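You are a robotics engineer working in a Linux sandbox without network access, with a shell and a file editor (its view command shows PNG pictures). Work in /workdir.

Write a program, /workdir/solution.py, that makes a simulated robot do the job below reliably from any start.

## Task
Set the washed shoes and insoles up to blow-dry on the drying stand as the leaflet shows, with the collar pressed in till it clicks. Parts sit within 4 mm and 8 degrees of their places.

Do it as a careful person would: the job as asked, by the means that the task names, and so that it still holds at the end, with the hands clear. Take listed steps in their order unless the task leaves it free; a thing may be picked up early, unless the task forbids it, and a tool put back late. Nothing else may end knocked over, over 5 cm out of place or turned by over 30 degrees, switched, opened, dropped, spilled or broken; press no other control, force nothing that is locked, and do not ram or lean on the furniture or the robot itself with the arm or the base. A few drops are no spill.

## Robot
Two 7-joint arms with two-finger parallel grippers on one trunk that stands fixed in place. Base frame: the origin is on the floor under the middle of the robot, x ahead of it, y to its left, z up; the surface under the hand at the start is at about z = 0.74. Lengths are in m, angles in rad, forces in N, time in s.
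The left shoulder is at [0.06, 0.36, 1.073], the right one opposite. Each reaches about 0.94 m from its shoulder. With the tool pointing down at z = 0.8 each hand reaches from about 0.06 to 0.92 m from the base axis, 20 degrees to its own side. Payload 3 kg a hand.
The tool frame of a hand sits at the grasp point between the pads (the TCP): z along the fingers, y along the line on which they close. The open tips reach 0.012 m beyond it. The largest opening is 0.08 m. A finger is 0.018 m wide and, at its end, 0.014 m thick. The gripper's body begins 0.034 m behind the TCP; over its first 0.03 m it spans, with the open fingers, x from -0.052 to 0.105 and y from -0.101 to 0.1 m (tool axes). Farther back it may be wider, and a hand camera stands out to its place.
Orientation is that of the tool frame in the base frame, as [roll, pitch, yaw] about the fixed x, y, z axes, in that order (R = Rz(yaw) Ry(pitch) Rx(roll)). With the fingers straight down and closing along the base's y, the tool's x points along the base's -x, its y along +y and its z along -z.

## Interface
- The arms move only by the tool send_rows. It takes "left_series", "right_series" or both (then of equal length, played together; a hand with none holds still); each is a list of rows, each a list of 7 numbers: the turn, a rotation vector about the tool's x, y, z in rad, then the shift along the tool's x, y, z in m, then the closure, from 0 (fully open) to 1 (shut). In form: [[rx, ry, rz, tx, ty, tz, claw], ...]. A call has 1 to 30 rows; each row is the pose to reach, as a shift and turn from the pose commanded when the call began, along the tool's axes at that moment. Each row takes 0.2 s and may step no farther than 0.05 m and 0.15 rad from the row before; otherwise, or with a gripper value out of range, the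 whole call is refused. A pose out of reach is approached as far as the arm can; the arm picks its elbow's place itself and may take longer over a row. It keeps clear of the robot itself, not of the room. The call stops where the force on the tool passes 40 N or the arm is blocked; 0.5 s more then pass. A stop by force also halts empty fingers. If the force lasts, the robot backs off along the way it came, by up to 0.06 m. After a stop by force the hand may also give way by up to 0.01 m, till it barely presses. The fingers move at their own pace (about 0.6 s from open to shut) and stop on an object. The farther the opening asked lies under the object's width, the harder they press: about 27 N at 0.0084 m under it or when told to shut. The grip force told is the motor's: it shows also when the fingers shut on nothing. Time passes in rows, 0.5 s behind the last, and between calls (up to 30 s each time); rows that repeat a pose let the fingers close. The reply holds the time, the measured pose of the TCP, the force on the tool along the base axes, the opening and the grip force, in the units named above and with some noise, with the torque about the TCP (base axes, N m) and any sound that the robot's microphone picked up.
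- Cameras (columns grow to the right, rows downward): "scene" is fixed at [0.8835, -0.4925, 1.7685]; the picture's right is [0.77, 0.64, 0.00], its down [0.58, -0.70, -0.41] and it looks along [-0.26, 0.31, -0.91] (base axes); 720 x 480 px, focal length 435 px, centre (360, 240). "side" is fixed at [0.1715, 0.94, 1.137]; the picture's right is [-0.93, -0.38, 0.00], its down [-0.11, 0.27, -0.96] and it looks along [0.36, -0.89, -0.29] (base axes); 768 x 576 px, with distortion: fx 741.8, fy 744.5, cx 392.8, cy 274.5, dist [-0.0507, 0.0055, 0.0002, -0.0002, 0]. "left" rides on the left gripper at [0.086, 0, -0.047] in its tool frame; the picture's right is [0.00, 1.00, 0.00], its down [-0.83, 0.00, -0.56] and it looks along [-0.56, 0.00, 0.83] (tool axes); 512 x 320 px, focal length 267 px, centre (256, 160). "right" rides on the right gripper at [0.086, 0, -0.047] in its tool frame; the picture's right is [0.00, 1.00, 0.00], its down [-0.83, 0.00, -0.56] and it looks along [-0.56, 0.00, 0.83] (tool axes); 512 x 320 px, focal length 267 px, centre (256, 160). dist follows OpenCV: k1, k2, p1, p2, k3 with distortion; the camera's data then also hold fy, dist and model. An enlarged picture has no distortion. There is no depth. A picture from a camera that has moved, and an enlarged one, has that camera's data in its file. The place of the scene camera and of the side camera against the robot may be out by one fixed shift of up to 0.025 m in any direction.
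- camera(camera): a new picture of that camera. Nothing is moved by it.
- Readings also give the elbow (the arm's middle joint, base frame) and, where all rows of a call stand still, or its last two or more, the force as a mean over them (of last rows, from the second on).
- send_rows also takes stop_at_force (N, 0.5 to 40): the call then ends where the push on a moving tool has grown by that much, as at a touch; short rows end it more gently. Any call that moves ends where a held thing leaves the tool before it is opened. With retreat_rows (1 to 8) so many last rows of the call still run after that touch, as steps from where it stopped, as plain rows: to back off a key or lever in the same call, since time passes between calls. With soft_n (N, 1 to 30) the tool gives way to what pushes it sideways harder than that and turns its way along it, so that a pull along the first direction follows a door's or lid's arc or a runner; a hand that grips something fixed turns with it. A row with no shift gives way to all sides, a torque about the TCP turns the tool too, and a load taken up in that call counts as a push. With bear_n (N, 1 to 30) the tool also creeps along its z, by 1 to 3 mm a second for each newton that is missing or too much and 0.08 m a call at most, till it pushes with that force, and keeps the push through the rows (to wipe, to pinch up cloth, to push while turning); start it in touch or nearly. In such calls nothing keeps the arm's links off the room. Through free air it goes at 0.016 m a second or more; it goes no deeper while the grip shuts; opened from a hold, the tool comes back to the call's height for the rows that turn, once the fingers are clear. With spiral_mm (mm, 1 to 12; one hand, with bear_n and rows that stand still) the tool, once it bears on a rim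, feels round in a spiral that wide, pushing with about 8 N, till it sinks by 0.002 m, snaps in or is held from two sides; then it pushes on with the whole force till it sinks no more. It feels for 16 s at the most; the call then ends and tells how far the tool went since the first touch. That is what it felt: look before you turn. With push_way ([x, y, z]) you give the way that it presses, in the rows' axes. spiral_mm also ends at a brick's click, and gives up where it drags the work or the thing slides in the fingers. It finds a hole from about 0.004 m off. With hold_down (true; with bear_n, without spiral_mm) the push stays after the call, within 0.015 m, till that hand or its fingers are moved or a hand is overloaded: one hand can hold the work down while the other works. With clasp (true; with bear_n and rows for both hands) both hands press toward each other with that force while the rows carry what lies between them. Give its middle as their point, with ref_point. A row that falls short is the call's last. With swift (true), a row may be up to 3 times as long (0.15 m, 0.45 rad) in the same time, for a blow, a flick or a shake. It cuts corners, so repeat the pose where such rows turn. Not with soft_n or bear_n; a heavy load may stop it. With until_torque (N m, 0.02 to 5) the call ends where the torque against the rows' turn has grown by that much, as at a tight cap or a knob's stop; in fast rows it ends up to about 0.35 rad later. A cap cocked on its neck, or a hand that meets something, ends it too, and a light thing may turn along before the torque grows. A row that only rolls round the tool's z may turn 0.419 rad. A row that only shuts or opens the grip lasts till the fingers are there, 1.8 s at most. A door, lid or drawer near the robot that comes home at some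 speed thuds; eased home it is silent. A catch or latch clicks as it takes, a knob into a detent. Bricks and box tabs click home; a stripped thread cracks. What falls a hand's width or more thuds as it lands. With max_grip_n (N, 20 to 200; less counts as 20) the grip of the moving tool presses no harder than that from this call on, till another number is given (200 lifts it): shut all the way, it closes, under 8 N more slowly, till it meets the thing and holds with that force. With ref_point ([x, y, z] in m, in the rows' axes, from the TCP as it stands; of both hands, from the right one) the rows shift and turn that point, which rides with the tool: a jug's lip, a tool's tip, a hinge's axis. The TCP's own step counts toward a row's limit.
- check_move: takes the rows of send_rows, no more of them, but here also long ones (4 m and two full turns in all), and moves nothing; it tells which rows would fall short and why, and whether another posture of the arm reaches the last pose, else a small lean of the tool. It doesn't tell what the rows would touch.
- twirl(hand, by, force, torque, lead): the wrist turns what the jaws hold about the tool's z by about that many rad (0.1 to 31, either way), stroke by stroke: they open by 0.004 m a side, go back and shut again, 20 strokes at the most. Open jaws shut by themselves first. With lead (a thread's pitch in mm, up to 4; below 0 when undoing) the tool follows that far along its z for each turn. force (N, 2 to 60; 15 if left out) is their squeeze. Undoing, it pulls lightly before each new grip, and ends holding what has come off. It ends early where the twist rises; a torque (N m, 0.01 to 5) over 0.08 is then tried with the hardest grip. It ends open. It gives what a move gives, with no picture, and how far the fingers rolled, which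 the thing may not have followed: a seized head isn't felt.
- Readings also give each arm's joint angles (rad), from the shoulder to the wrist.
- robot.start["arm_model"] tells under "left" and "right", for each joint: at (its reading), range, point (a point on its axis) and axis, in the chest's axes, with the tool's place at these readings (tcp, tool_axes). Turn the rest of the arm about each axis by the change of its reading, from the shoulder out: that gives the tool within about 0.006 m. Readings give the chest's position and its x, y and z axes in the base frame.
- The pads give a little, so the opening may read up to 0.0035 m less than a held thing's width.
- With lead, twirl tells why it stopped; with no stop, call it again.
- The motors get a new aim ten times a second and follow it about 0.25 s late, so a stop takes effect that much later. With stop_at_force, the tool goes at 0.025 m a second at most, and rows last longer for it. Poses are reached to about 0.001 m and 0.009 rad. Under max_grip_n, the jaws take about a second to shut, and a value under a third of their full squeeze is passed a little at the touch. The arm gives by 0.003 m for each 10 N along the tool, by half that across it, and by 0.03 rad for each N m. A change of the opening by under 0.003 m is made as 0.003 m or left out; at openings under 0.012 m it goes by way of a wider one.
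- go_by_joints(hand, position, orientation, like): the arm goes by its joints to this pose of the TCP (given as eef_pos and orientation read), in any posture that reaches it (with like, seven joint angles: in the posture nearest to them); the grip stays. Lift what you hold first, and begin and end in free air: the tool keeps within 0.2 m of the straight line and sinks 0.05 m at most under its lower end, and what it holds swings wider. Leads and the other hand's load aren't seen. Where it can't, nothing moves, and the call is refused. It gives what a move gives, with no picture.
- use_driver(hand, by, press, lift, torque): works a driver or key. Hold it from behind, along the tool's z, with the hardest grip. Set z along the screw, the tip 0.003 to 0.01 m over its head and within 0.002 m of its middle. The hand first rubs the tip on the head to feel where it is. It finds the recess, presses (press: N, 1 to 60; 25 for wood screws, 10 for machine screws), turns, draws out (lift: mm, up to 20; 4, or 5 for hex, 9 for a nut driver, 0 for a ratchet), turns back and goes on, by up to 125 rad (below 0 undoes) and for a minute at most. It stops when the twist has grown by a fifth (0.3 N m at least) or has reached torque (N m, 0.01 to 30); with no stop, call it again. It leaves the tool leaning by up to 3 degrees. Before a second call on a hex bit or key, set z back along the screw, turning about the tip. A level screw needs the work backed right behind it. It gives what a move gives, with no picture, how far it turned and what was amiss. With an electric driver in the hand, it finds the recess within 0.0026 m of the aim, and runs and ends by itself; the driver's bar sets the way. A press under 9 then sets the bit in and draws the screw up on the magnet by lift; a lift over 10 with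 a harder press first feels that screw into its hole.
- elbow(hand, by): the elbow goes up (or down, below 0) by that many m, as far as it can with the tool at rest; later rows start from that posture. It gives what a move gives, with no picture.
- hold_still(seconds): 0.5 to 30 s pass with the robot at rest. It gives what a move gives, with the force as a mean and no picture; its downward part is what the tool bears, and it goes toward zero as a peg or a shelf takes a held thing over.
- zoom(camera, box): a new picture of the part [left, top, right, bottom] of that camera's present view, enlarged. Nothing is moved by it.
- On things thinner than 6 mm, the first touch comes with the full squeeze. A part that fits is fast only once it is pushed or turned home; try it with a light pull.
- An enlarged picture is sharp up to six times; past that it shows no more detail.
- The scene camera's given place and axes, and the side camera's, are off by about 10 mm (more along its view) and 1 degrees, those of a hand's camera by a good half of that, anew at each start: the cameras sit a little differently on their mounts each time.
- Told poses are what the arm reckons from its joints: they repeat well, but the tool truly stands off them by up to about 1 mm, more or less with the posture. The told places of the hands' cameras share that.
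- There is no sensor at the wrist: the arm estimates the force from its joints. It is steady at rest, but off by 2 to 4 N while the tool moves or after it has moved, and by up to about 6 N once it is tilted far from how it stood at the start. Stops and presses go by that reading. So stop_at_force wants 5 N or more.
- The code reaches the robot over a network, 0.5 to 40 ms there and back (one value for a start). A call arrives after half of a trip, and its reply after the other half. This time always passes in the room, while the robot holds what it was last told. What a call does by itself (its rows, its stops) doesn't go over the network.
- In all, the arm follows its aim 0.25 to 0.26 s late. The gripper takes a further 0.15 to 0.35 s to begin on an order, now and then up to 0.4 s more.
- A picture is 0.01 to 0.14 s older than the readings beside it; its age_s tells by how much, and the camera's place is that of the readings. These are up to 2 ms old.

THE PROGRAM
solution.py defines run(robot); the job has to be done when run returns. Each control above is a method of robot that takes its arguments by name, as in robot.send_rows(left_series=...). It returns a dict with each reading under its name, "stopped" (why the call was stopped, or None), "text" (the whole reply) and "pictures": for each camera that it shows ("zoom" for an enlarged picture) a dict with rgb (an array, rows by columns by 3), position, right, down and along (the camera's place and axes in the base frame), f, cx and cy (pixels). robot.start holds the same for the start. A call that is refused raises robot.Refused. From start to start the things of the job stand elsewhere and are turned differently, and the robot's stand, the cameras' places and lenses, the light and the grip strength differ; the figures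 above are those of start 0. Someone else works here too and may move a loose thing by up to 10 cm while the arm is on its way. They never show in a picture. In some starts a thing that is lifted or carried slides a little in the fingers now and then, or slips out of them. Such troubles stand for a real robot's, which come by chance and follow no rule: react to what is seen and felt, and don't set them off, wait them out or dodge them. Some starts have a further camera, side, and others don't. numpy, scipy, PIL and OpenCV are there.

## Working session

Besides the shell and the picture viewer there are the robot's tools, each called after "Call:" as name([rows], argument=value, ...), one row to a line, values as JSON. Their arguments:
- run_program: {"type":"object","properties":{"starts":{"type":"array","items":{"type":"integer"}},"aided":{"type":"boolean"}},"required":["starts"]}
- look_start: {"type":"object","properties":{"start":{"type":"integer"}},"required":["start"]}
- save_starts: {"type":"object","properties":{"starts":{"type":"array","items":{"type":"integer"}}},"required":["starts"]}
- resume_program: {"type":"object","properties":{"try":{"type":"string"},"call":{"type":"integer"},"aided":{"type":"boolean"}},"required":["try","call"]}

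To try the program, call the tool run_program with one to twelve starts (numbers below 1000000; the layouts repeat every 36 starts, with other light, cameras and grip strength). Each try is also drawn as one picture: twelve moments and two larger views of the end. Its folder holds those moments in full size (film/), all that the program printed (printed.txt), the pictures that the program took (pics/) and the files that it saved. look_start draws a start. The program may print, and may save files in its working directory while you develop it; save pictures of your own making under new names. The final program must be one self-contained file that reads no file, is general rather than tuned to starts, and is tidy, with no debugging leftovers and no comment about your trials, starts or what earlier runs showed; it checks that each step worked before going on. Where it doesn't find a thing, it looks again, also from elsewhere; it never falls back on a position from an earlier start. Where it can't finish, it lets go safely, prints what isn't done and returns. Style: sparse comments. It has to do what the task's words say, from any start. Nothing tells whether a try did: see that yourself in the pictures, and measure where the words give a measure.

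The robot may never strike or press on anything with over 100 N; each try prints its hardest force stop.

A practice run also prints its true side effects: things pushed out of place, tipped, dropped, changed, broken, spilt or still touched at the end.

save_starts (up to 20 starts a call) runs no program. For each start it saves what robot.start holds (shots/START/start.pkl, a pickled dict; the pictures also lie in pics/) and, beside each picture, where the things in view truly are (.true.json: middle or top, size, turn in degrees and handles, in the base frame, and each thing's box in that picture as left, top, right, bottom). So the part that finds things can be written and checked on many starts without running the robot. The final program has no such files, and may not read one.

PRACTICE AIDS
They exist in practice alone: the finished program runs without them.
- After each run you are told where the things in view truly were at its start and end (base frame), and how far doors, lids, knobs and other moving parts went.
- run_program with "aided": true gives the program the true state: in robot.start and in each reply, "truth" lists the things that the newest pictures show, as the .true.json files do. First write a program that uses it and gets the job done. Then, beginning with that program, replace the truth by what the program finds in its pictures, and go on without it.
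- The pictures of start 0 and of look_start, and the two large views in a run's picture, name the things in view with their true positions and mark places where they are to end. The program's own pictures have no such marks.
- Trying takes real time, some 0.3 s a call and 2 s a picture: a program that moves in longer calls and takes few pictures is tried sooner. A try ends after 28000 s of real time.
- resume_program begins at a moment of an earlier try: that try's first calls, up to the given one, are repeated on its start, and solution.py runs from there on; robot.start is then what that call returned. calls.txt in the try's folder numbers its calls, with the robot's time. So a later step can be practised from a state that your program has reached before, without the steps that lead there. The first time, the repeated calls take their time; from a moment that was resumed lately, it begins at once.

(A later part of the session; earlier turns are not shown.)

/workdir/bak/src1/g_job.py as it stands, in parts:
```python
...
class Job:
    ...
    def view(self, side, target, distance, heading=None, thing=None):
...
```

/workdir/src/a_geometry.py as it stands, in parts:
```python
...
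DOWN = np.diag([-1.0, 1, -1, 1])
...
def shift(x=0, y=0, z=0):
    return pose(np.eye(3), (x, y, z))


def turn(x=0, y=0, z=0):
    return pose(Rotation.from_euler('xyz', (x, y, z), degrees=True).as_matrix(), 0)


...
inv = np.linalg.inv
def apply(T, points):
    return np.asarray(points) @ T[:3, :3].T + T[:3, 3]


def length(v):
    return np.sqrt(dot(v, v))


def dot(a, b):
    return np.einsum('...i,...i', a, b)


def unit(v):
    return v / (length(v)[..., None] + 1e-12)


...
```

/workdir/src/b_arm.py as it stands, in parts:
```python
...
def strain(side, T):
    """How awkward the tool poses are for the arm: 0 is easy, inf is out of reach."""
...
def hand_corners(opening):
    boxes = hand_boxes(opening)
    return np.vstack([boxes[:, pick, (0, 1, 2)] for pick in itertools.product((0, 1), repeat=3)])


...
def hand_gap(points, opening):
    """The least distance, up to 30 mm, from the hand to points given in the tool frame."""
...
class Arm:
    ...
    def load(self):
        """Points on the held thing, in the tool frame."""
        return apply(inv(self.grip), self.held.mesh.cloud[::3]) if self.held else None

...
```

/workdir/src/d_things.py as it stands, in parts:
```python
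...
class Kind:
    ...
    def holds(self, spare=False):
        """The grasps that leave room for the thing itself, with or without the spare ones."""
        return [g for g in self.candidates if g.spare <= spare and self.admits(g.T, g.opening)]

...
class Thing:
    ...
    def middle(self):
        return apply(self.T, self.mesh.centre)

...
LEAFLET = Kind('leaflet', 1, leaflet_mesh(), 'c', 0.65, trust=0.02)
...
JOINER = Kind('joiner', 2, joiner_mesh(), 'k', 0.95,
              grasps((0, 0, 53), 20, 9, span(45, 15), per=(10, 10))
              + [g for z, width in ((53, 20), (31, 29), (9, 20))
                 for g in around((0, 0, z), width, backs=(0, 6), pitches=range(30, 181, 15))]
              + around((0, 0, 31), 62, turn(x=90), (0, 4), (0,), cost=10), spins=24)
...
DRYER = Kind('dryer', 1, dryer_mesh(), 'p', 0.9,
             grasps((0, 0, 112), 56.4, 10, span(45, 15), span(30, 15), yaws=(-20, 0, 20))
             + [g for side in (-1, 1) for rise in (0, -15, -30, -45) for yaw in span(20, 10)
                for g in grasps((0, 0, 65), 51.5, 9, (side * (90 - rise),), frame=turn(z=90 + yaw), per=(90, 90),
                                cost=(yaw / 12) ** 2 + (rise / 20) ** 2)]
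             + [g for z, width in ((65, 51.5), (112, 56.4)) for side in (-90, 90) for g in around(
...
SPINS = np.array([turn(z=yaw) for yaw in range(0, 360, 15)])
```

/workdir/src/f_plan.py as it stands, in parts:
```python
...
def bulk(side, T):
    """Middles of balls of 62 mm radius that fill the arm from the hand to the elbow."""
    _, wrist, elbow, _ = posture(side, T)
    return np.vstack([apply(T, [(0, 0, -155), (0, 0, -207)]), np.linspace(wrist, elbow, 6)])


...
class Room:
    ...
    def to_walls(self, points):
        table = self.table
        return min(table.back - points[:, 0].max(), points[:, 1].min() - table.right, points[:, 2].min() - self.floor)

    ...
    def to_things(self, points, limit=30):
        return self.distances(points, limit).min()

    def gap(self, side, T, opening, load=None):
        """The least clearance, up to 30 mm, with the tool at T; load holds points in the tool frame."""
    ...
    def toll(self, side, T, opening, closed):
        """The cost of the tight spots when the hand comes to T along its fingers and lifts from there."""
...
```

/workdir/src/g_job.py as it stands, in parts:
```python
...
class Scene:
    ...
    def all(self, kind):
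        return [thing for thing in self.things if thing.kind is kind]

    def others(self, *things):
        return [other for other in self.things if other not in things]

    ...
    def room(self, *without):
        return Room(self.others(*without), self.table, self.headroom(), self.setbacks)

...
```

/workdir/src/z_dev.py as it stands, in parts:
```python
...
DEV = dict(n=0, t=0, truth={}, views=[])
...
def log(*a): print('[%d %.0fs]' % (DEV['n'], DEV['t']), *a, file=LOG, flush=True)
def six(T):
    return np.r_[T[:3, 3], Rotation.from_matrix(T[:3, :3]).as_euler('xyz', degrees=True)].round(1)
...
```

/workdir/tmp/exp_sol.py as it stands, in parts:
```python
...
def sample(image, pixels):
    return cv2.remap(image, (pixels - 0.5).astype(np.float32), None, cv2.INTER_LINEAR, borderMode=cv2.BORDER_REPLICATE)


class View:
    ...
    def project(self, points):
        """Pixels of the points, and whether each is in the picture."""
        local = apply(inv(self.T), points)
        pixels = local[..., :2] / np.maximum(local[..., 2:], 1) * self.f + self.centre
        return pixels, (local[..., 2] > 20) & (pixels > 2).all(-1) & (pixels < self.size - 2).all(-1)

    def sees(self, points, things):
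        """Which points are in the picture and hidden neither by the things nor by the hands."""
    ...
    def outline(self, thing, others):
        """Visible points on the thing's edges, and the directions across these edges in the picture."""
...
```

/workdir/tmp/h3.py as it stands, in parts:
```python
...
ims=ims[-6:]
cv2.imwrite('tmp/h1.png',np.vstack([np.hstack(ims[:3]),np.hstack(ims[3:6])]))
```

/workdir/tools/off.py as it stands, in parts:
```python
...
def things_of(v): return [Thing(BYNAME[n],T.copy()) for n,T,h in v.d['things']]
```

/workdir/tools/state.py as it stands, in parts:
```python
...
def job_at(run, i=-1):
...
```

```bash
cd /workdir; sed -n 1,200p src/b_arm.py; cat > tmp/j1.py <<'E'
from tools.state import *
job=job_at('065_start30'); S.DEV['job']=job
t=job.table; print(t.front,t.back,t.right,t.left)
th=max(job.all(JOINER),key=lambda t:t.middle[0]); room=job.room(th)
print(six(th.T), [ (t.kind.name,six(t.T)) for t in job.things if t.kind in (LEAFLET,DRYER)])
for g in JOINER.holds(True):
    if abs(g.width-20)>1 and g.width<40: pass
    T=th.T@JOINER.twins@g.T
    s=strain('right',T)
    ok=np.flatnonzero(np.isfinite(s))
    if len(ok):
        print(six(g.T@DOWN),g.width,g.spare,[(k*15,round(s[k],1),round(room.gap('right',T[k],g.opening),1),round(room.toll('right',T[k],g.opening,g.width),1)) for k in ok])
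E
./py tmp/j1.py | sed 's/np.float64//g; s/np.int64//g' | cut -c1-330 | head -40
```

```text
# ---------------------------------------------------------------- arms

SHOULDER = {'left': np.array([60, 360, 333.0]), 'right': np.array([60, -360, 333.0])}
CAMERA = pose(np.transpose([[0, 1, 0], [-0.8271, 0, -0.5621], [-0.5621, 0, 0.8271]]), (86, 0, -47))
WIDE = 80


def posture(side, T):
    """Joint angles with the elbow up for tool poses T, with the wrist, the elbow and the wrist's distance."""
    x, z = T[..., :3, 0], T[..., :3, 2]
    wrist = hub = T[..., :3, 3] - 207 * z
    for _ in range(6):
        line = wrist - SHOULDER[side]
        way, span = unit(line), np.clip(length(line), 200, 719.3)
        left = unit(np.cross(UP, way))
        above = np.cross(way, left)
        dip = np.arccos((span ** 2 + 392.8 ** 2 - 326.6 ** 2) / (2 * span * 392.8)) + 0.2116
        forearm = way * np.cos(dip)[..., None] - above * np.sin(dip)[..., None]
        bend = np.cross(forearm, z)
        bent_back = (dot(bend, left) < 0) & (dot(forearm, z) > 0.88)
        hinge = bend * np.where(bent_back, -1, 1)[..., None] + 0.15 * left
        hinge = unit(hinge - z * dot(hinge, z)[..., None])
        out = np.cross(z, hinge)
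        wrist = hub - 88 * out
    rise = np.arccos((span ** 2 + 326.6 ** 2 - 392.8 ** 2) / (2 * span * 326.6))
    elbow = SHOULDER[side] + 326.6 * (way * np.cos(rise)[..., None] + above * np.sin(rise)[..., None])
    sign = 1 if side == 'right' else -1
    joints = np.stack([sign * np.arctan2(way[..., 1], way[..., 0]), np.arccos(way[..., 2]) - rise - 0.2554, 0 * dip,
                       dip + rise + 0.2554, sign * np.arctan2(dot(hinge, np.cross(forearm, left)), dot(hinge, left)),
                       np.arctan2(dot(forearm, out), dot(forearm, z)),
                       wrap(sign * np.arctan2(dot(x, hinge), -dot(x, out)) + 0.785) - 0.785], -1)
    return joints, wrist, elbow, length(wrist - SHOULDER[side])


def excess(value, easy, scale):
    return (np.maximum(value - easy, 0) / scale) ** 2


def strain(side, T):
    """How awkward the tool poses are for the arm: 0 is easy, inf is out of reach."""
    joints, wrist, _, span = posture(side, T)
    across, roll, bend, spin = joints[..., 0], abs(joints[..., 4]), joints[..., 5], abs(joints[..., 6] + 0.785)
    cost = (excess(span, 690, 14) + excess(spin, 2.1, 0.3) + excess(280, wrist[..., 0], 25) + excess(across, 0.95, 0.1)
            + 0.1 * spin + 0.5 * roll ** 2)
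    fine = (span < 715) & (span > 270) & (wrist[..., 0] > 200) & (across < 1.25)
    return np.where(fine & (spin < 2.7) & (roll < 2.1) & (bend > -0.35) & (bend < 2.8), cost, np.inf)


def sweep(side, A, B):
    """Poses on the straight line from A to B that turn the hand the way its joints would."""
    ends = np.array([A, B])
    joints = posture(side, ends)[0]
    joints[:, ::2] *= 1 if side == 'right' else -1

    def blend(pair, steps):
        return np.linspace(pair[0], pair[1], steps + 1)

    def turns(steps):
        q = blend(joints, steps)
        R = Rotation.from_euler('ZY', np.c_[q[:, 0], q[:, 1] + q[:, 3]]) * Rotation.from_euler('ZYZ', q[:, 4:])
        errors = (R[[0, -1]].inv() * Rotation.from_matrix(ends[:, :3, :3])).as_rotvec()
        return R * Rotation.from_rotvec(blend(errors, steps))

    R = turns(20)
    steps = int(max(apart(A, B)[0] / 35, 20 * (R[:-1].inv() * R[1:]).magnitude().max() / 0.125)) + 1
    return list(map(pose, turns(steps).as_matrix(), blend(ends[:, :3, 3], steps)))[1:]


def hand_boxes(opening):
    """The hand as boxes (low and high corner) in the tool frame; the fingers come first."""
    g = opening / 2
    finger = [((-9, g, -7), (9, g + 13.5, 12)), ((-10, g + 2, -17), (10, g + 19, -7)),
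              ((-10.5, g + 3, -34), (10.5, g + 26, -17))]
    other = [((a[0], -b[1], a[2]), (b[0], -a[1], b[2])) for a, b in finger]
    return np.array([*finger, *other, ((-20, -101, -55), (20, 101, -34)), ((-32, -103, -100), (32, 103, -55)),
                     ((-53, -19, -82), (-20, 19, -43)), ((20, -24, -100), (112, 24, -35)),
                     ((-55, -55, -290), (55, 55, -100))], float)


def hand_corners(opening):
    boxes = hand_boxes(opening)
    return np.vstack([boxes[:, pick, (0, 1, 2)] for pick in itertools.product((0, 1), repeat=3)])


@functools.cache
def hand_mesh(opening):
    """The hand without its wrist, in the tool frame."""
    return Mesh(*[block(*(low + high)[:2] / 2, *(high - low)[:2] / 2, (low[2], high[2]), 'w')
                  for low, high in hand_boxes(opening)[:-1]])


def hand_gap(points, opening):
    """The least distance, up to 30 mm, from the hand to points given in the tool frame."""
    points = points[(points[:, 2] < 42) & (points[:, 2] > -320) & (abs(points[:, 1]) < 133)
                    & (abs(points[:, 0] - 28) < 114)]
    gap = 30.0
    for low, high in hand_boxes(opening):
        outside = np.maximum(low - points, points - high)
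        outside = outside[outside.max(1) < gap]
        if len(outside):
            gap = min(gap, (length(np.maximum(outside, 0)) + np.minimum(outside.max(1), 0)).min())
    return gap


class Arm:
    """grip is the tool's pose in the frame of the held thing; seen is the same as the hand's camera makes it out.

    width is the gap at which the fingers first held it.
    unsure tells that the other hand should look at it too, and strange that this hand did not recognise it.
    """

    def __init__(self, robot, side, sounds):
        self.robot, self.side, self.sounds, self.partner = robot, side, sounds, None
        self.mount, self.white, self.opening = np.eye(4), None, WIDE
        self.held = self.grasp = self.grip = self.seen = self.width = None
        self.unsure = self.strange = False
        self.read(robot.start)

    def read(self, reply, lost=False):
        side = self.side
        self.T = pose(Rotation.from_euler('xyz', reply[side + '_orientation']).as_matrix(),
                      1000 * np.array(reply[side + '_eef_pos']) - TABLE)
        self.gap = 1000 * reply[side + '_finger_gap']
        self.force = np.array(reply[side + '_contact_force'])
        self.joints = np.array(reply[side + '_joint angles'])
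        if self.held:
            self.held.T = self.T @ inv(self.grip)
            if lost or not self.grips(self.grasp):
                thing, self.held = self.held, None
                raise Slip(f'the {thing.kind.name} slipped out of the fingers', thing)

    def play(self, poses, **options):
        """Runs through up to 30 poses and returns the reply."""
        steps = [untwist(inv(self.T) @ T) for T in poses[:30]]
        rows = [[*map(float, six[3:]), *map(float, six[:3] / 1000), 1 - self.opening / WIDE] for six in steps]
        reply = self.robot.send_rows(**{self.side + '_series': rows}, **options)
        self.sounds += re.findall(r'\b(snap|pop)\b', reply['text'])
        self.read(reply, 'left the tool' in (reply['stopped'] or ''))
        self.partner.read(reply)
        return reply

    def follow(self, poses):
        """Runs through the poses and raises Mishap if that is cut short."""
        for start in range(0, len(poses), 26):
            part = poses[start:start + 26]
            stopped = self.play(between(self.T, part[0], 45, 8) + part[1:])['stopped']
            if stopped or np.greater(apart(self.T, part[-1]), (24, 10)).any():
                raise Mishap(f'the {self.side} arm did not get there: {stopped or "out of reach"}')

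    def line(self, T, step=20):
        self.follow(between(self.T, T, step, 6))

    def settle(self, T):
        for _ in range(3):
            distance, angle = apart(self.T, T)
            if distance < 0.3 and angle < 0.2:
                break
            self.follow(between(self.T, T, 10, 3) + [T])

    def feel(self, T, force, step=4):
        """Moves slowly towards T and tells whether it met something on the way."""
        return bool(self.play(between(self.T, T, step, 3), stop_at_force=force)['stopped'])

    def open(self, opening):
        self.opening = float(np.clip(opening, 0, WIDE))
        self.play([self.T] * 3)

    @property
    def load(self):
        """Points on the held thing, in the tool frame."""
        return apply(inv(self.grip), self.held.mesh.cloud[::3]) if self.held else None

    def grips(self, grasp):
        return self.gap > max(1.2, 0.7 * grasp.width - 2)

    def unwind(self):
        """Brings the elbow, which drifts as the hand moves, back up."""
        with contextlib.suppress(self.robot.Refused):
            self.read(self.robot.go_by_joints(
                hand=self.side, position=((self.T[:3, 3] + TABLE) / 1000).tolist(),
                orientation=Rotation.from_matrix(self.T[:3, :3]).as_euler('xyz').tolist(),
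                like=posture(self.side, self.T)[0].tolist()))

    def picture(self, thing=None, margin=15):
        """A picture of the hand's camera, enlarged to the thing if one is given."""
        if thing is not None:
            points = apply(inv(self.T @ self.mount @ CAMERA) @ thing.T, thing.mesh.vertices)
            depth = np.maximum(points[:, 2:], 20)
            pixels = np.clip(points[:, :2] / depth * 266.7, (-256, -160), (256, 160))
            low, high = pixels.min(0), pixels.max(0)
            half = max(((high - low) / 2 + margin * 266.7 / depth.mean()) / (1.6, 1)) * np.array([1.6, 1])
            if half[1] < 130:
                half = np.maximum(half, (64, 40))
                middle = np.clip((low + high) / 2 + (256, 160), half, (512, 320) - half)
                reply = self.robot.zoom(camera=self.side, box=np.r_[middle - half, middle + half].tolist())
                return View(self, reply['pictures']['zoom'])
        return View(self, self.robot.camera(camera=self.side)['pictures'][self.side])
210.0 1040.0 -725.0 555.0
[ 929.2 -292.5   62.4 -179.2    0.3  117.5] [('leaflet', array([932.1, -43.4,   0. ,  -0. ,   0. , -88.8])), ('dryer', array([ 717.2, -337. ,    9.3,   -0.1,    2.6,  -89.4]))]
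[  0.   0.  53. 180.  75. 180.] 20 True [((255), (4.8), (-88.9), inf)]
[  5.8   0.   51.4 180.   75.  180. ] 20 True [((255), (4.0), (-87.3), inf)]
[   0.    0.   53. -180.  -75.   -0.] 20 True [((255), (4.9), (-60.5), inf), ((330), (4.6), (-30.9), inf)]
[   5.8    0.    51.4 -180.   -75.    -0. ] 20 True [((255), (4.1), (-58.3), inf), ((330), (3.8), (-29.3), inf)]
[  0.   0.  53. 180.  60. 180.] 20 True [((255), (3.9), (-69.0), inf), ((315), (3.6), (-70.0), inf), ((330), (5.6), (-70.3), inf)]
[  5.2   0.   50.  180.   60.  180. ] 20 True [((255), (3.1), (-65.9), inf), ((315), (2.8), (-67.0), inf), ((330), (5.3), (-67.3), inf)]
[  5.2   0.   50.  180.  -60.   -0. ] 20 True [((255), (3.3), (-58.9), inf), ((315), (1.8), (-57.6), inf), ((330), (3.0), (-15.0), inf)]
[  4.2   0.   48.8 180.   45.  180. ] 20 True [((255), (3.5), (-51.9), inf), ((270), (1.5), (-51.1), inf), ((285), (0.7), (-44.7), inf), ((300), (0.8), (-53.6), inf), ((315), (1.6), (-51.5), inf), ((330), (3.5), (-41.0), inf)]
[ 0.  0. 31. -0. 90.  0.] 29 True [((255), (5.4), (-80.2), inf)]
[ 6.  0. 31. -0. 90.  0.] 29 True [((255), (4.6), (-80.1), inf)]
[  0.   0.  31. 180. -90.   0.] 29 True [((255), (5.4), (-57.5), inf), ((330), (5.1), (-24.2), inf)]
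[  6.   0.  31. 180. -90.   0.] 29 True [((255), (4.6), (-59.8), inf)]
[  0.   0.  31. 180.  75. 180.] 29 True [((255), (3.5), (-66.9), inf)]
[  5.8   0.   29.4 180.   75.  180. ] 29 True [((255), (2.9), (-65.3), inf)]
[   0.    0.   31. -180.  -75.   -0.] 29 True [((255), (3.6), (-58.5), inf), ((330), (3.4), (-8.9), inf)]
[   5.8    0.    29.4 -180.   -75.    -0. ] 29 True [((255), (3.0), (-56.7), inf), ((330), (2.8), (-7.3), inf)]
[  0.   0.  31. 180.  60. 180.] 29 True [((255), (2.8), (-54.0), inf), ((285), (3.4), (-49.4), inf), ((300), (2.9), (-47.7), inf), ((330), (4.7), (-48.3), inf)]
[  5.2   0.   28.  180.   60.  180. ] 29 True [((255), (2.1), (-50.6), inf), ((285), (1.7), (-55.8), inf), ((300), (1.4), (-44.6), inf), ((330), (4.4), (-45.3), inf)]
[  0.   0.  31. 180. -60.  -0.] 29 True [((255), (3.0), (-54.0), inf), ((285), (3.5), (-49.4), inf), ((330), (2.7), (-13.1), inf)]
[  5.2   0.   28.  180.  -60.   -0. ] 29 True [((255), (2.3), (-50.6), inf), ((285), (1.8), (-55.8), inf), ((330), (2.1), (-9.9), inf)]
[  0.   0.  31. 180.  45. 180.] 29 True [((255), (3.1), (-38.9), inf), ((270), (1.2), (-44.8), inf), ((285), (0.5), (-44.8), inf), ((300), (0.6), (-57.2), inf), ((315), (1.4), (-45.2), inf), ((330), (3.2), (-23.2), inf)]
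[  4.2   0.   26.8 180.   45.  180. ] 29 True [((255), (2.3), (-35.2), inf), ((270), (0.8), (-42.3), inf), ((285), (0.2), (-42.6), inf), ((300), (0.3), (-55.1), inf), ((315), (0.9), (-43.2), inf), ((330), (2.4), (-19.0), inf)]
[  0.   0.  31. 180. -45.  -0.] 29 True [((255), (6.7), (-38.9), inf), ((300), (0.7), (-57.2), inf), ((315), (1.3), (-45.2), inf), ((330), (3.1), (-7.3), inf)]
[  4.2   0.   26.8 180.  -45.   -0. ] 29 True [((255), (5.6), (-35.2), inf), ((300), (0.4), (-55.1), inf), ((315), (0.9), (-43.2), inf), ((330), (2.3), (-22.5), inf)]
[  0.   0.  31. 180.  30. 180.] 29 True [((285), (2.8), (-24.7), inf), ((300), (2.8), (-20.2), inf)]
[  3.    0.   25.8 180.   30.  180. ] 29 True [((270), (3.1), (-16.9), inf), ((285), (1.9), (-22.4), inf), ((300), (1.9), (-18.3), inf), ((315), (3.1), (-22.3), inf)]
[  0.   0.  31. 180. -30.  -0.] 29 True [((285), (5.5), (-24.7), inf), ((300), (2.9), (-20.2), inf)]
[  3.    0.   25.8 180.  -30.   -0. ] 29 True [((285), (4.7), (-22.4), inf), ((300), (2.1), (-18.3), inf), ((315), (3.2), (-22.3), inf)]
[ 0.  0.  9. -0. 90.  0.] 20 True [((255), (4.0), (-58.2), inf)]
[ 6.  0.  9. -0. 90.  0.] 20 True [((255), (3.4), (-58.1), inf)]
[  0.   0.   9. 180. -90.   0.] 20 True [((255), (4.0), (-53.8), inf)]
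[  6.   0.   9. 180. -90.   0.] 20 True [((255), (3.4), (-55.0), inf)]
[  0.   0.   9. 180.  75. 180.] 20 True [((255), (2.6), (-48.4), inf)]
[  5.8   0.    7.4 180.   75.  180. ] 20 True [((255), (2.2), (-45.4), inf)]
[   0.    0.    9. -180.  -75.   -0.] 20 True [((255), (2.7), (-48.4), inf), ((330), (2.5), (-22.5), inf)]
[   5.8    0.     7.4 -180.   -75.    -0. ] 20 True [((255), (2.3), (-45.4), inf), ((330), (2.1), (-22.4), inf)]
[  0.   0.   9. 180.  60. 180.] 20 True [((255), (1.9), (-34.4), inf), ((285), (1.4), (-61.0), inf), ((300), (1.2), (-25.7), inf), ((330), (3.9), (-26.3), inf)]
[  5.2   0.    6.  180.   60.  180. ] 20 True [((255), (1.5), (-30.3), inf), ((285), (0.6), (-59.3), inf), ((300), (0.4), (-22.6), inf), ((330), (3.8), (-23.3), inf)]
```

```bash
cd /workdir; grep -nE "joiner|FLIP" runs/065_start30/log.txt | cut -c1-140 | head -50; cat > tmp/j1.py <<'E'
from tools.state import *
job=job_at('065_start30'); S.DEV['job']=job
th=max(job.all(JOINER),key=lambda t:t.middle[0]); th.T=shift(928.3,-293); room=job.room(th)
def why(T,op):
    balls=bulk('right',T); out=dict(wall=room.to_walls(apply(T,hand_corners(op))),fore=room.to_things(balls[2:],92)-62)
    for t in job.others(th):
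        g=hand_gap(apply(inv(T),apply(t.T,t.mesh.cloud)),op)
        if g<10: out[t.kind.name]=g
    return {k:round(float(v)) for k,v in out.items() if v<10}
for g in JOINER.holds(True):
    T=th.T@JOINER.twins@g.T
    s=strain('right',T)
    for k in np.flatnonzero(np.isfinite(s)):
        gap=room.gap('right',T[k],g.opening)
        if gap>-15: print(six(g.T@DOWN),g.width,g.spare,k*15,round(s[k],1),round(gap,1),why(T[k],g.opening),[ (round(room.gap('right',T[k]@shift(z=-b),g.opening)),why(T[k]@shift(z=-b),g.opening)) for b in (20,50,85)])
E
./py tmp/j1.py | cut -c1-230 | head -40
```

```text
19:[33 44s] FLIP
20:[33 44s] FLIP
21:[33 44s] FLIP
22:[33 44s] find joiner 1.19 [ 928.5 -293.4   -0.     0.    -0.  -164.5]
23:[33 44s] FLIP
24:[33 44s] FLIP
25:[33 44s] find joiner 0.97 [ 442.9 -245.2    0.     0.     0.   -87.8]
133:[227 307s] plan joiner 12.0 1 Stop
135:[231 316s] TAKE right joiner grasp [ 0.  0. 53.  0.  0.  0.] opening 38 tool [ 442.5 -245.6   53.    -0.    -0.    62.2]
136:[234 321s]  fit joiner 1 q 0.86 [ 442.9 -245.7    0.     0.    -0.   -87.8] moved 0.4 0.0
137:[236 322s]  fit joiner 1 q 0.86 [ 443.  -245.8    0.     0.    -0.   -87.8] moved 0.2 0.0
139:[243 331s]  grip joiner q 0.90 delta [ 0.9  0.  -1.1 -0.2 -0.3 -0. ]
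151:[265 356s]  fit joiner 1 q 0.95 [ 703.4 -159.6   18.    -0.     0.    57.3] moved 0.8 0.0
153:[265 356s] plan joiner inf 0 []
154:[265 356s] MISHAP there is no way to bring the joiner to its place
155:[268 363s] TRUTH off pipe joiner 261.9 [ 928. -293.   31.] -167.0 0
158:[274 370s] find joiner 1.44 [ 929.2 -292.6   -0.     0.    -0.  -164.5]
161:[284 387s] FLIP
162:[284 387s] FLIP
163:[284 387s] find joiner 1.27 [ 928.6 -293.    -0.     0.    -0.  -164.5]
170:[294 402s]  fit joiner 3 q 0.92 [ 703.4 -159.9   18.    -0.     0.    57.3] moved 0.2 0.0
171:[294 402s] plan joiner inf 0 []
172:[294 402s] MISHAP there is no way to bring the joiner to its place
174:[302 419s] find joiner 1.4 [ 929.3 -292.7    0.     0.    -0.  -164.5]
176:[311 433s] FLIP
177:[311 433s] find joiner 1.25 [ 928.9 -293.     0.     0.     0.   135.9]
184:[321 449s]  fit joiner 3 q 0.91 [ 703.3 -159.7   18.    -0.     0.    57.3] moved 0.1 0.0
185:[321 449s] plan joiner inf 0 []
186:[321 449s] MISHAP there is no way to bring the joiner to its place
188:[329 464s] FLIP
189:[329 464s] find joiner 1.38 [ 929.6 -292.6   -0.     0.     0.    74.9]
191:[338 478s] FLIP
192:[338 478s] FLIP
193:[338 478s] FLIP
194:[338 478s] FLIP
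195:[338 478s] FLIP
196:[338 478s] find joiner 1.25 [ 929.1 -292.8   -0.     0.     0.    74.9]
203:[348 494s]  fit joiner 3 q 0.88 [ 703.3 -159.7   18.    -0.     0.    57.3] moved 0.1 0.0
204:[348 494s] plan joiner inf 0 []
205:[348 494s] MISHAP there is no way to bring the joiner to its place
207:[356 511s] find joiner 1.37 [ 929.1 -293.     0.     0.     0.   135.9]
209:[365 525s] FLIP
210:[365 525s] FLIP
211:[365 525s] FLIP
212:[365 525s] FLIP
213:[365 525s] FLIP
214:[365 525s] find joiner 1.18 [ 929.6 -292.6    0.     0.     0.   135.9]
221:[375 541s]  fit joiner 3 q 0.89 [ 703.3 -159.6   18.    -0.     0.    57.3] moved 0.1 0.0
222:[375 541s] plan joiner inf 0 []
223:[375 541s] MISHAP there is no way to bring the joiner to its place
[  0.   0.  53.   0. -30.   0.] 20 False 0 1.5 -8.7 {'fore': -9, 'leaflet': -16} [(-10, {'fore': 4, 'leaflet': -10}), (0, {'leaflet': 0}), (9, {'leaflet': 9})]
[  0.   0.  53.   0. -30.   0.] 20 False 15 1.6 -9.7 {'fore': -10, 'leaflet': -10} [(-4, {'fore': 3, 'leaflet': -4}), (7, {'leaflet': 7}), (12, {})]
[  0.   0.  53.   0. -30.   0.] 20 False 30 2.9 -8.1 {'fore': -2, 'leaflet': -8} [(4, {'leaflet': 4}), (17, {}), (22, {})]
[  0.   0.  53.   0.  30. 180.] 20 False 0 1.8 -8.7 {'fore': -9, 'leaflet': -16} [(-10, {'fore': 4, 'leaflet': -10}), (0, {'leaflet': 0}), (9, {'leaflet': 9})]
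[  0.   0.  53.   0.  30. 180.] 20 False 15 5.4 -9.7 {'fore': -10, 'leaflet': -10} [(-4, {'fore': 3, 'leaflet': -4}), (7, {'leaflet': 7}), (7, {'leaflet': 7})]
[ 0.  0. 53.  0. 30.  0.] 20 False 180 1.8 -8.7 {'fore': -9, 'leaflet': -16} [(-10, {'fore': 4, 'leaflet': -10}), (0, {'leaflet': 0}), (9, {'leaflet': 9})]
[ 0.  0. 53.  0. 30.  0.] 20 False 195 5.4 -9.7 {'fore': -10, 'leaflet': -10} [(-4, {'fore': 3, 'leaflet': -4}), (7, {'leaflet': 7}), (7, {'leaflet': 7})]
[  0.   0.  53.  -0. -30. 180.] 20 False 180 1.5 -8.7 {'fore': -9, 'leaflet': -16} [(-10, {'fore': 4, 'leaflet': -10}), (0, {'leaflet': 0}), (9, {'leaflet': 9})]
[  0.   0.  53.  -0. -30. 180.] 20 False 195 1.6 -9.7 {'fore': -10, 'leaflet': -10} [(-4, {'fore': 3, 'leaflet': -4}), (7, {'leaflet': 7}), (12, {})]
[  0.   0.  53.  -0. -30. 180.] 20 False 210 2.9 -8.1 {'fore': -2, 'leaflet': -8} [(4, {'leaflet': 4}), (17, {}), (22, {})]
[ 0.  0. 53.  0. 30.  0.] 20 True 180 1.8 -8.7 {'fore': -9, 'leaflet': -16} [(-10, {'fore': 4, 'leaflet': -10}), (0, {'leaflet': 0}), (9, {'leaflet': 9})]
[ 0.  0. 53.  0. 30.  0.] 20 True 195 5.4 -9.7 {'fore': -10, 'leaflet': -10} [(-4, {'fore': 3, 'leaflet': -4}), (7, {'leaflet': 7}), (7, {'leaflet': 7})]
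[ 3.   0.  58.2  0.  30.   0. ] 20 True 180 1.2 -5.3 {'fore': -5, 'leaflet': -12} [(-8, {'fore': 8, 'leaflet': -8}), (1, {'leaflet': 1}), (13, {})]
[ 3.   0.  58.2  0.  30.   0. ] 20 True 195 4.8 -6.2 {'fore': -6, 'leaflet': -10} [(0, {'fore': 8, 'leaflet': 0}), (7, {'leaflet': 7}), (10, {'leaflet': 10})]
[  0.   0.  53.  -0. -30. 180.] 20 True 180 1.5 -8.7 {'fore': -9, 'leaflet': -16} [(-10, {'fore': 4, 'leaflet': -10}), (0, {'leaflet': 0}), (9, {'leaflet': 9})]
[  0.   0.  53.  -0. -30. 180.] 20 True 195 1.6 -9.7 {'fore': -10, 'leaflet': -10} [(-4, {'fore': 3, 'leaflet': -4}), (7, {'leaflet': 7}), (12, {})]
[  0.   0.  53.  -0. -30. 180.] 20 True 210 2.9 -8.1 {'fore': -2, 'leaflet': -8} [(4, {'leaflet': 4}), (17, {}), (22, {})]
[  3.    0.   58.2  -0.  -30.  180. ] 20 True 180 0.9 -5.3 {'fore': -5, 'leaflet': -12} [(-8, {'fore': 8, 'leaflet': -8}), (1, {'leaflet': 1}), (13, {})]
[  3.    0.   58.2  -0.  -30.  180. ] 20 True 195 1.0 -6.2 {'fore': -6, 'leaflet': -10} [(0, {'fore': 8, 'leaflet': 0}), (9, {'leaflet': 9}), (12, {})]
[  3.    0.   58.2  -0.  -30.  180. ] 20 True 210 2.1 -4.5 {'fore': 2, 'leaflet': -5} [(6, {'leaflet': 6}), (19, {}), (22, {})]
[ 4.2  0.  57.2  0.  45.   0. ] 20 True 225 4.4 -13.2 {'fore': -13, 'leaflet': -2} [(0, {'fore': 2, 'leaflet': 0}), (25, {}), (21, {})]
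[  4.2   0.   57.2  -0.  -45.  180. ] 20 True 225 1.8 -13.2 {'wall': 3, 'fore': -13} [(2, {'fore': 2}), (26, {}), (21, {})]
[ 0.  0. 53.  0. 60.  0.] 20 True 150 1.6 -11.7 {'fore': -12, 'leaflet': -22} [(-22, {'fore': 3, 'leaflet': -22}), (-10, {'leaflet': -10}), (0, {'leaflet': 0})]
[ 5.2  0.  56.   0.  60.   0. ] 20 True 150 1.3 -7.4 {'fore': -7, 'leaflet': -22} [(-19, {'fore': 8, 'leaflet': -19}), (-10, {'leaflet': -10}), (4, {'leaflet': 4})]
[ 0.  0. 31.  0. 30.  0.] 29 True 165 3.4 -11.7 {'fore': -12, 'leaflet': -22} [(-22, {'fore': -3, 'leaflet': -22}), (-10, {'leaflet': -10}), (-6, {'leaflet': -6})]
[ 3.   0.  36.2  0.  30.   0. ] 29 True 165 2.5 -9.7 {'fore': -10, 'leaflet': -22} [(-21, {'fore': 1, 'leaflet': -21}), (-10, {'leaflet': -10}), (-5, {'leaflet': -5})]
[  0.   0.  31.  -0. -30. 180.] 29 True 165 3.3 -11.7 {'wall': 5, 'fore': -12, 'leaflet': -22} [(-22, {'fore': -3, 'leaflet': -22}), (-10, {'leaflet': -10}), (-6, {'leaflet': -6})]
[  3.    0.   36.2  -0.  -30.  180. ] 29 True 165 2.5 -9.7 {'fore': -10, 'leaflet': -22} [(-21, {'fore': 1, 'leaflet': -21}), (-10, {'leaflet': -10}), (-5, {'leaflet': -5})]
[ 4.2  0.  35.2  0.  45.   0. ] 29 True 150 1.7 -14.1 {'fore': -14, 'leaflet': -22} [(-22, {'fore': -2, 'leaflet': -22}), (-10, {'leaflet': -10}), (-6, {'leaflet': -6})]
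[ 0.  0. 31.  0. 75.  0.] 29 True 150 3.0 -9.3 {'wall': -9, 'fore': -9, 'leaflet': -22, 'stand': -11, 'shoe': -12, 'insole': 8, 'joiner': -34} [(-22, {'wall': -4, 'fore': 4, 'leaflet': -22, 'stand': -11, 'shoe': -14, 'insole': 8, 
[ 5.8  0.  32.6  0.  75.   0. ] 29 True 150 2.5 -7.5 {'wall': -8, 'fore': -5, 'leaflet': -22, 'stand': -11, 'shoe': -13, 'insole': 8, 'joiner': -37} [(-22, {'wall': -2, 'fore': 9, 'leaflet': -22, 'stand': -11, 'shoe': -14, 'insole
```

```bash
cd /workdir; cat > tmp/j2.py <<'E'
from tools.state import *
job=job_at('065_start30'); S.DEV['job']=job
th=max(job.all(JOINER),key=lambda t:t.middle[0]); th.T=shift(928.3,-293)
lf=job.all(LEAFLET)[0]; c=apply(lf.T,lf.mesh.cloud); print(six(lf.T),c.min(0),c.max(0))
for without in ((),job.all(DRYER)):
  room=job.room(th,*without); res=[]
  for z,head,pitch,roll,flip in itertools.product((53,58),range(-15,100,5),range(0,65,5),(0,10,20,25),(0,180)):
    T=shift(928.3,-293,z)@turn(z=head)@turn(x=-roll)@turn(y=-pitch)@DOWN@turn(z=flip)
    s=strain('right',T)
    if np.isfinite(s):
        g=room.gap('right',T,32)
        if g>-3: res.append((round(g,1),z,head,pitch,roll,flip,round(float(s),1),round(float(room.toll('right',T,32,20)),1)))
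  for roll in (0,10,20,25): print(len(without),roll,[tuple(map(float,r)) for r in sorted([r for r in res if r[4]==roll],reverse=True)[:7]])
E
./py tmp/j2.py; grep -n "def leaflet_mesh" -A10 src/a_geometry.py; grep -h "find leaflet" runs/065*/log.txt
```

```text
[932.1 -43.4   0.   -0.    0.  -88.8] [ 832.99 -255.37   -0.18] [1033.09  168.63  265.14]
0 0 [(-1.5, 58.0, 40.0, 35.0, 0.0, 0.0, 2.8, inf)]
0 10 [(0.6, 58.0, 50.0, 30.0, 10.0, 0.0, 2.7, inf), (-2.8, 58.0, 55.0, 35.0, 10.0, 0.0, 2.8, inf), (-2.9, 58.0, 45.0, 30.0, 10.0, 0.0, 2.0, inf)]
0 20 [(-1.3, 58.0, 70.0, 25.0, 20.0, 0.0, 2.7, inf), (-2.9, 58.0, 65.0, 25.0, 20.0, 0.0, 2.0, inf)]
0 25 [(1.4, 58.0, 85.0, 20.0, 25.0, 0.0, 3.1, 10.2), (-1.6, 58.0, 80.0, 20.0, 25.0, 0.0, 2.3, inf), (-2.3, 53.0, 85.0, 20.0, 25.0, 0.0, 3.3, inf), (-2.7, 58.0, 85.0, 15.0, 25.0, 0.0, 2.8, inf)]
1 0 [(8.4, 58.0, 45.0, 40.0, 0.0, 0.0, 2.9, 0.7), (8.2, 58.0, 50.0, 60.0, 0.0, 180.0, 3.1, 0.9), (7.4, 53.0, 45.0, 40.0, 0.0, 0.0, 3.1, 1.5), (6.7, 53.0, 50.0, 60.0, 0.0, 180.0, 3.3, 2.1), (6.5, 58.0, 45.0, 60.0, 0.0, 180.0, 2.2, 2.3), (5.7, 58.0, 40.0, 60.0, 0.0, 180.0, 1.8, 3.1), (5.7, 53.0, 35.0, 60.0, 0.0, 180.0, 1.7, inf)]
1 10 [(9.9, 53.0, 55.0, 35.0, 10.0, 0.0, 3.0, 1.9), (9.3, 58.0, 55.0, 60.0, 10.0, 180.0, 2.8, 0.3), (9.3, 58.0, 55.0, 40.0, 10.0, 0.0, 2.4, 0.3), (9.3, 58.0, 50.0, 40.0, 10.0, 0.0, 1.5, 0.3), (8.9, 58.0, 55.0, 35.0, 10.0, 0.0, 2.8, 0.8), (7.6, 53.0, 55.0, 60.0, 10.0, 180.0, 3.0, 1.3), (7.4, 58.0, 50.0, 60.0, 10.0, 180.0, 2.0, 1.4)]
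1 20 [(13.4, 58.0, 65.0, 60.0, 20.0, 180.0, 4.1, 0.0), (11.7, 58.0, 60.0, 60.0, 20.0, 180.0, 2.7, 0.0), (10.1, 53.0, 60.0, 60.0, 20.0, 180.0, 2.9, 0.1), (9.8, 58.0, 55.0, 60.0, 20.0, 180.0, 2.0, 0.1), (9.1, 58.0, 70.0, 35.0, 20.0, 0.0, 2.7, 0.4), (8.1, 53.0, 55.0, 60.0, 20.0, 180.0, 2.2, 1.0), (8.0, 53.0, 70.0, 35.0, 20.0, 0.0, 3.0, 1.0)]
1 25 [(14.3, 58.0, 65.0, 60.0, 25.0, 180.0, 3.3, 0.0), (13.9, 58.0, 60.0, 60.0, 25.0, 180.0, 2.3, 0.0), (11.9, 58.0, 75.0, 35.0, 25.0, 0.0, 2.4, 0.0), (11.3, 58.0, 55.0, 60.0, 25.0, 180.0, 1.8, 0.0), (10.6, 53.0, 75.0, 35.0, 25.0, 0.0, 2.6, 0.0), (10.1, 58.0, 70.0, 55.0, 25.0, 180.0, 3.9, 0.1), (9.3, 58.0, 80.0, 30.0, 25.0, 0.0, 3.0, 0.3)]
300:def leaflet_mesh():
301-    return Mesh(moved(block(0, 150, 210, 150, (-1, 0), 'c'), shift(0, -95.5, 2) @ turn(x=61.3)),
302-                moved(block(0, 134, 210, 134, (0, 1), 'c'), shift(0, 96.5, 0) @ turn(x=100.3)))
[33 44s] find leaflet 0.94 [931.3 -44.1   0.   -0.    0.  -89.5]
[34 44s] find leaflet 0.93 [926.  -55.5  -0.    0.    0.  -89.8]
```

```bash
cd /workdir; cat > tmp/j3.py <<'E'
from tools.off import *
arms,V=load('065_start30',lambda d: 266<=d['n']<=285)
ims=[]
for v in V:
    th=things_of(v)
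    im=cv2.convertScaleAbs(v.rgb[...,::-1],alpha=1.4)
    for d in th:
      if d.kind in (LEAFLET,DRYER):
        for u in v.project(v.outline(d,[t for t in th if t is not d])[0])[0]: cv2.circle(im,tuple(int(x) for x in u),0,(0,0,255),-1)
    cv2.putText(im,str(v.d['n']),(5,20),0,0.7,(0,0,255),2); ims.append(im)
ims=ims[:6]
cv2.imwrite('tmp/h1.png',np.vstack([np.hstack(ims[:3]),np.hstack(ims[3:6])]))
E
./py tmp/j3.py
```

```text
(no output)
```

View /workdir/tmp/h1.png

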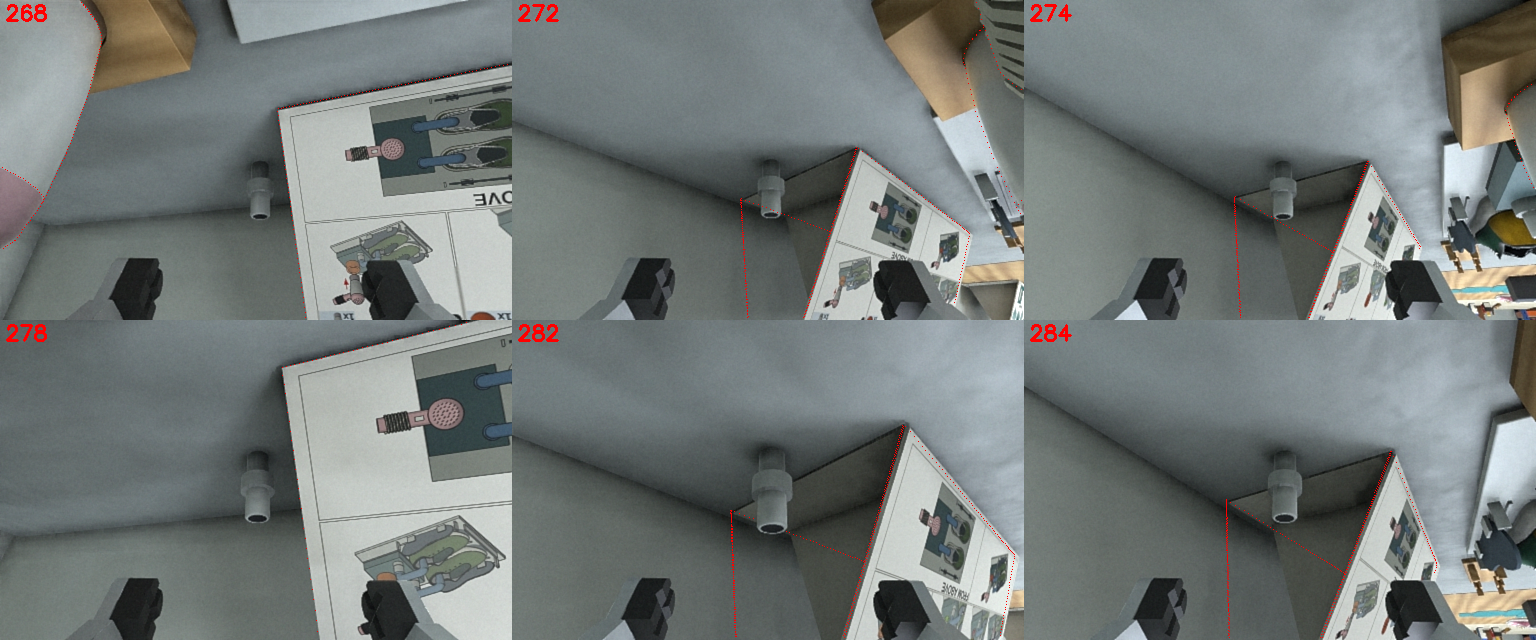

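```bash
cd /workdir; grep -E "find joiner" runs/065_start30/log.txt | cut -c1-140 | tail -22; grep -E "find joiner" runs/065_start66/log.txt | cut -c1-140 | grep -E "1[678][0-9]\.[0-9]* +[-0-9.]+ +[-0-9.]+ *\]" ; cat > tmp/j4.py <<'E'
from tools.off import *
arms,V=load('065_start30',lambda d: d['n']>266)
for v in V:
    th=Thing(JOINER,shift(928.5,-293)); 
    if not v.project(th.middle[None])[1][0]: continue
    def darkness(view, T):
        top = apply(T, (0, 0, 62.3)); way = view.T[:3, 3] - top; scale = view.f / length(way)
        rings = view.project(top)[0] + scale * np.multiply.outer((1.5, 9, 12, 18, 24), SPINS[:, :2, 0])
        light = 2 * np.log(sample(view.smooth, rings).mean(2))
        weight = max(dot(unit(way), T[:3, 2]) - 0.35, 0) * min(scale, 1) * view.sees(top[None], [])[0]
        return weight, (np.percentile(light[1:], 75) - np.median(light[0]) - 0.5)
    print(v.d['n'],np.round(darkness(v,th.T),2),end='; ')
E
./py tmp/j4.py
```

```text
[410 600s] find joiner 1.41 [ 929.3 -292.6    0.     0.     0.   135.9]
[419 614s] find joiner 1.17 [ 929.  -292.8    0.     0.    -0.   176. ]
[437 645s] find joiner 1.41 [ 929.  -293.1   -0.     0.     0.    79.3]
[446 658s] find joiner 1.28 [ 928.9 -292.9    0.     0.    -0.   176. ]
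[464 689s] find joiner 1.36 [ 929.1 -293.     0.     0.    -0.   176. ]
[473 703s] find joiner 1.2 [ 929.4 -292.7    0.     0.    -0.   176. ]
[491 733s] find joiner 1.39 [ 929.3 -292.8    0.     0.    -0.   176. ]
[500 747s] find joiner 1.27 [ 929.2 -292.4    0.     0.    -0.   176. ]
[518 778s] find joiner 1.39 [ 928.9 -293.     0.     0.    -0.   176. ]
[527 791s] find joiner 1.25 [ 929.2 -292.7    0.     0.    -0.   176. ]
[545 822s] find joiner 1.4 [ 929.  -292.9    0.     0.    -0.   176. ]
[554 835s] find joiner 1.25 [ 929.1 -292.7    0.     0.    -0.   176. ]
[572 866s] find joiner 1.3 [ 929.5 -292.5    0.    -0.     0.   -15.9]
[581 880s] find joiner 1.21 [ 929.3 -292.8    0.     0.     0.    79.4]
[599 911s] find joiner 1.41 [ 929.1 -293.     0.     0.    -0.  -165.8]
[608 924s] find joiner 1.21 [ 929.1 -292.5   62.6 -178.9    0.7  121. ]
[626 954s] find joiner 1.45 [ 929.3 -292.9   62.   179.9    0.1  121.1]
[635 967s] find joiner 1.32 [ 929.2 -292.7   62.3 -179.5    0.4  113.3]
[653 996s] find joiner 1.5 [ 928.4 -292.8   62.4  179.1    0.5  118.8]
[662 1009s] find joiner 1.36 [ 929.1 -292.4   62.4 -179.2    0.5  119.2]
[680 1039s] find joiner 1.47 [ 928.3 -292.8   62.4  178.9    0.6  122. ]
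[689 1052s] find joiner 1.34 [ 929.2 -292.5   62.4 -179.2    0.3  117.5]
268 [0.   0.42]; 272 [0.   0.21]; 274 [0.   0.32]; 278 [0.06 0.47]; 282 [0.03 0.37]; 284 [0.06 0.37]; 288 [0.   0.39]; 291 [0.   0.06]; 297 [0.   0.38]; 300 [0.   0.29]; 302 [0.   0.31]; 305 [0.06 0.4 ]; 308 [0.03 0.38]; 311 [0.05 0.34]; 315 [0.   0.52]; 318 [ 0.  -0.1]; 324 [0.   0.38]; 327 [0.   0.31]; 329 [0.   0.28]; 332 [0.06 0.43]; 335 [0.03 0.42]; 338 [0.06 0.35]; 342 [0.   0.34]; 345 [ 0.   -0.09]; 351 [0.   0.47]; 354 [0.   0.34]; 356 [0.   0.28]; 359 [0.06 0.36]; 362 [0.04 0.35]; 365 [0.05 0.36]; 369 [0.   0.61]; 372 [ 0.   -0.15]; 378 [0.   0.39]; 381 [0.   0.31]; 383 [0.   0.36]; 386 [0.06 0.43]; 389 [0.03 0.38]; 392 [0.06 0.38]; 396 [0.   0.48]; 399 [ 0.   -0.01]; 405 [0.   0.35]; 408 [0.   0.27]; 410 [0.   0.39]; 413 [0.06 0.42]; 416 [0.03 0.39]; 419 [0.06 0.28]; 423 [0.   0.41]; 426 [0.   0.11]; 432 [0.  0.4]; 435 [0.   0.32]; 437 [0.   0.24]; 440 [0.06 0.41]; 443 [0.04 0.4 ]; 446 [0.06 0.42]; 450 [0.   0.38]; 453 [0.   0.03]; 459 [0.   0.42]; 462 [0.   0.32]; 464 [0.   0.24]; 467 [0.06 0.45]; 470 [0.03 0.38]; 473 [0.05 0.41]; 477 [0.   0.43]; 480 [0.   0.11]; 486 [0.   0.41]; 489 [0.   0.37]; 491 [0.  0.3]; 494 [0.06 0.43]; 497 [0.04 0.37]; 500 [0.05 0.35]; 504 [0.   0.47]; 507 [0.   0.07]; 513 [0.   0.36]; 516 [0.   0.33]; 518 [0.   0.26]; 521 [0.06 0.42]; 524 [0.03 0.38]; 527 [0.06 0.34]; 531 [0.   0.44]; 534 [ 0.   -0.11]; 540 [0.   0.42]; 543 [0.   0.28]; 545 [0.   0.24]; 548 [0.06 0.44]; 551 [0.03 0.41]; 554 [0.05 0.38]; 558 [0.   0.38]; 561 [0.   0.18]; 567 [0.   0.38]; 570 [0.   0.09]; 572 [0.   0.24]; 575 [0.06 0.43]; 578 [0.03 0.36]; 581 [0.06 0.37]; 585 [0.   0.44]; 588 [ 0.   -0.04]; 594 [0.   0.38]; 597 [0.   0.38]; 599 [0.   0.29]; 602 [0.06 0.46]; 605 [0.03 0.38]; 608 [0.05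 0.36]; 612 [0.   0.47]; 615 [0.   0.07]; 621 [0.   0.38]; 624 [0.   0.29]; 626 [0.   0.29]; 629 [0.06 0.44]; 632 [0.04 0.36]; 635 [0.05 0.38]; 639 [0.   0.39]; 642 [0.   0.05]; 648 [0.   0.44]; 651 [0.   0.27]; 653 [0.   0.17]; 656 [0.06 0.47]; 659 [0.03 0.37]; 662 [0.06 0.36]; 666 [0.   0.38]; 669 [0.   0.05]; 675 [0.   0.44]; 678 [0.   0.36]; 680 [0.   0.07]; 683 [0.06 0.43]; 686 [0.04 0.37]; 689 [0.06 0.35]; 693 [0.   0.41]; 696 [0.   0.04]; 
```

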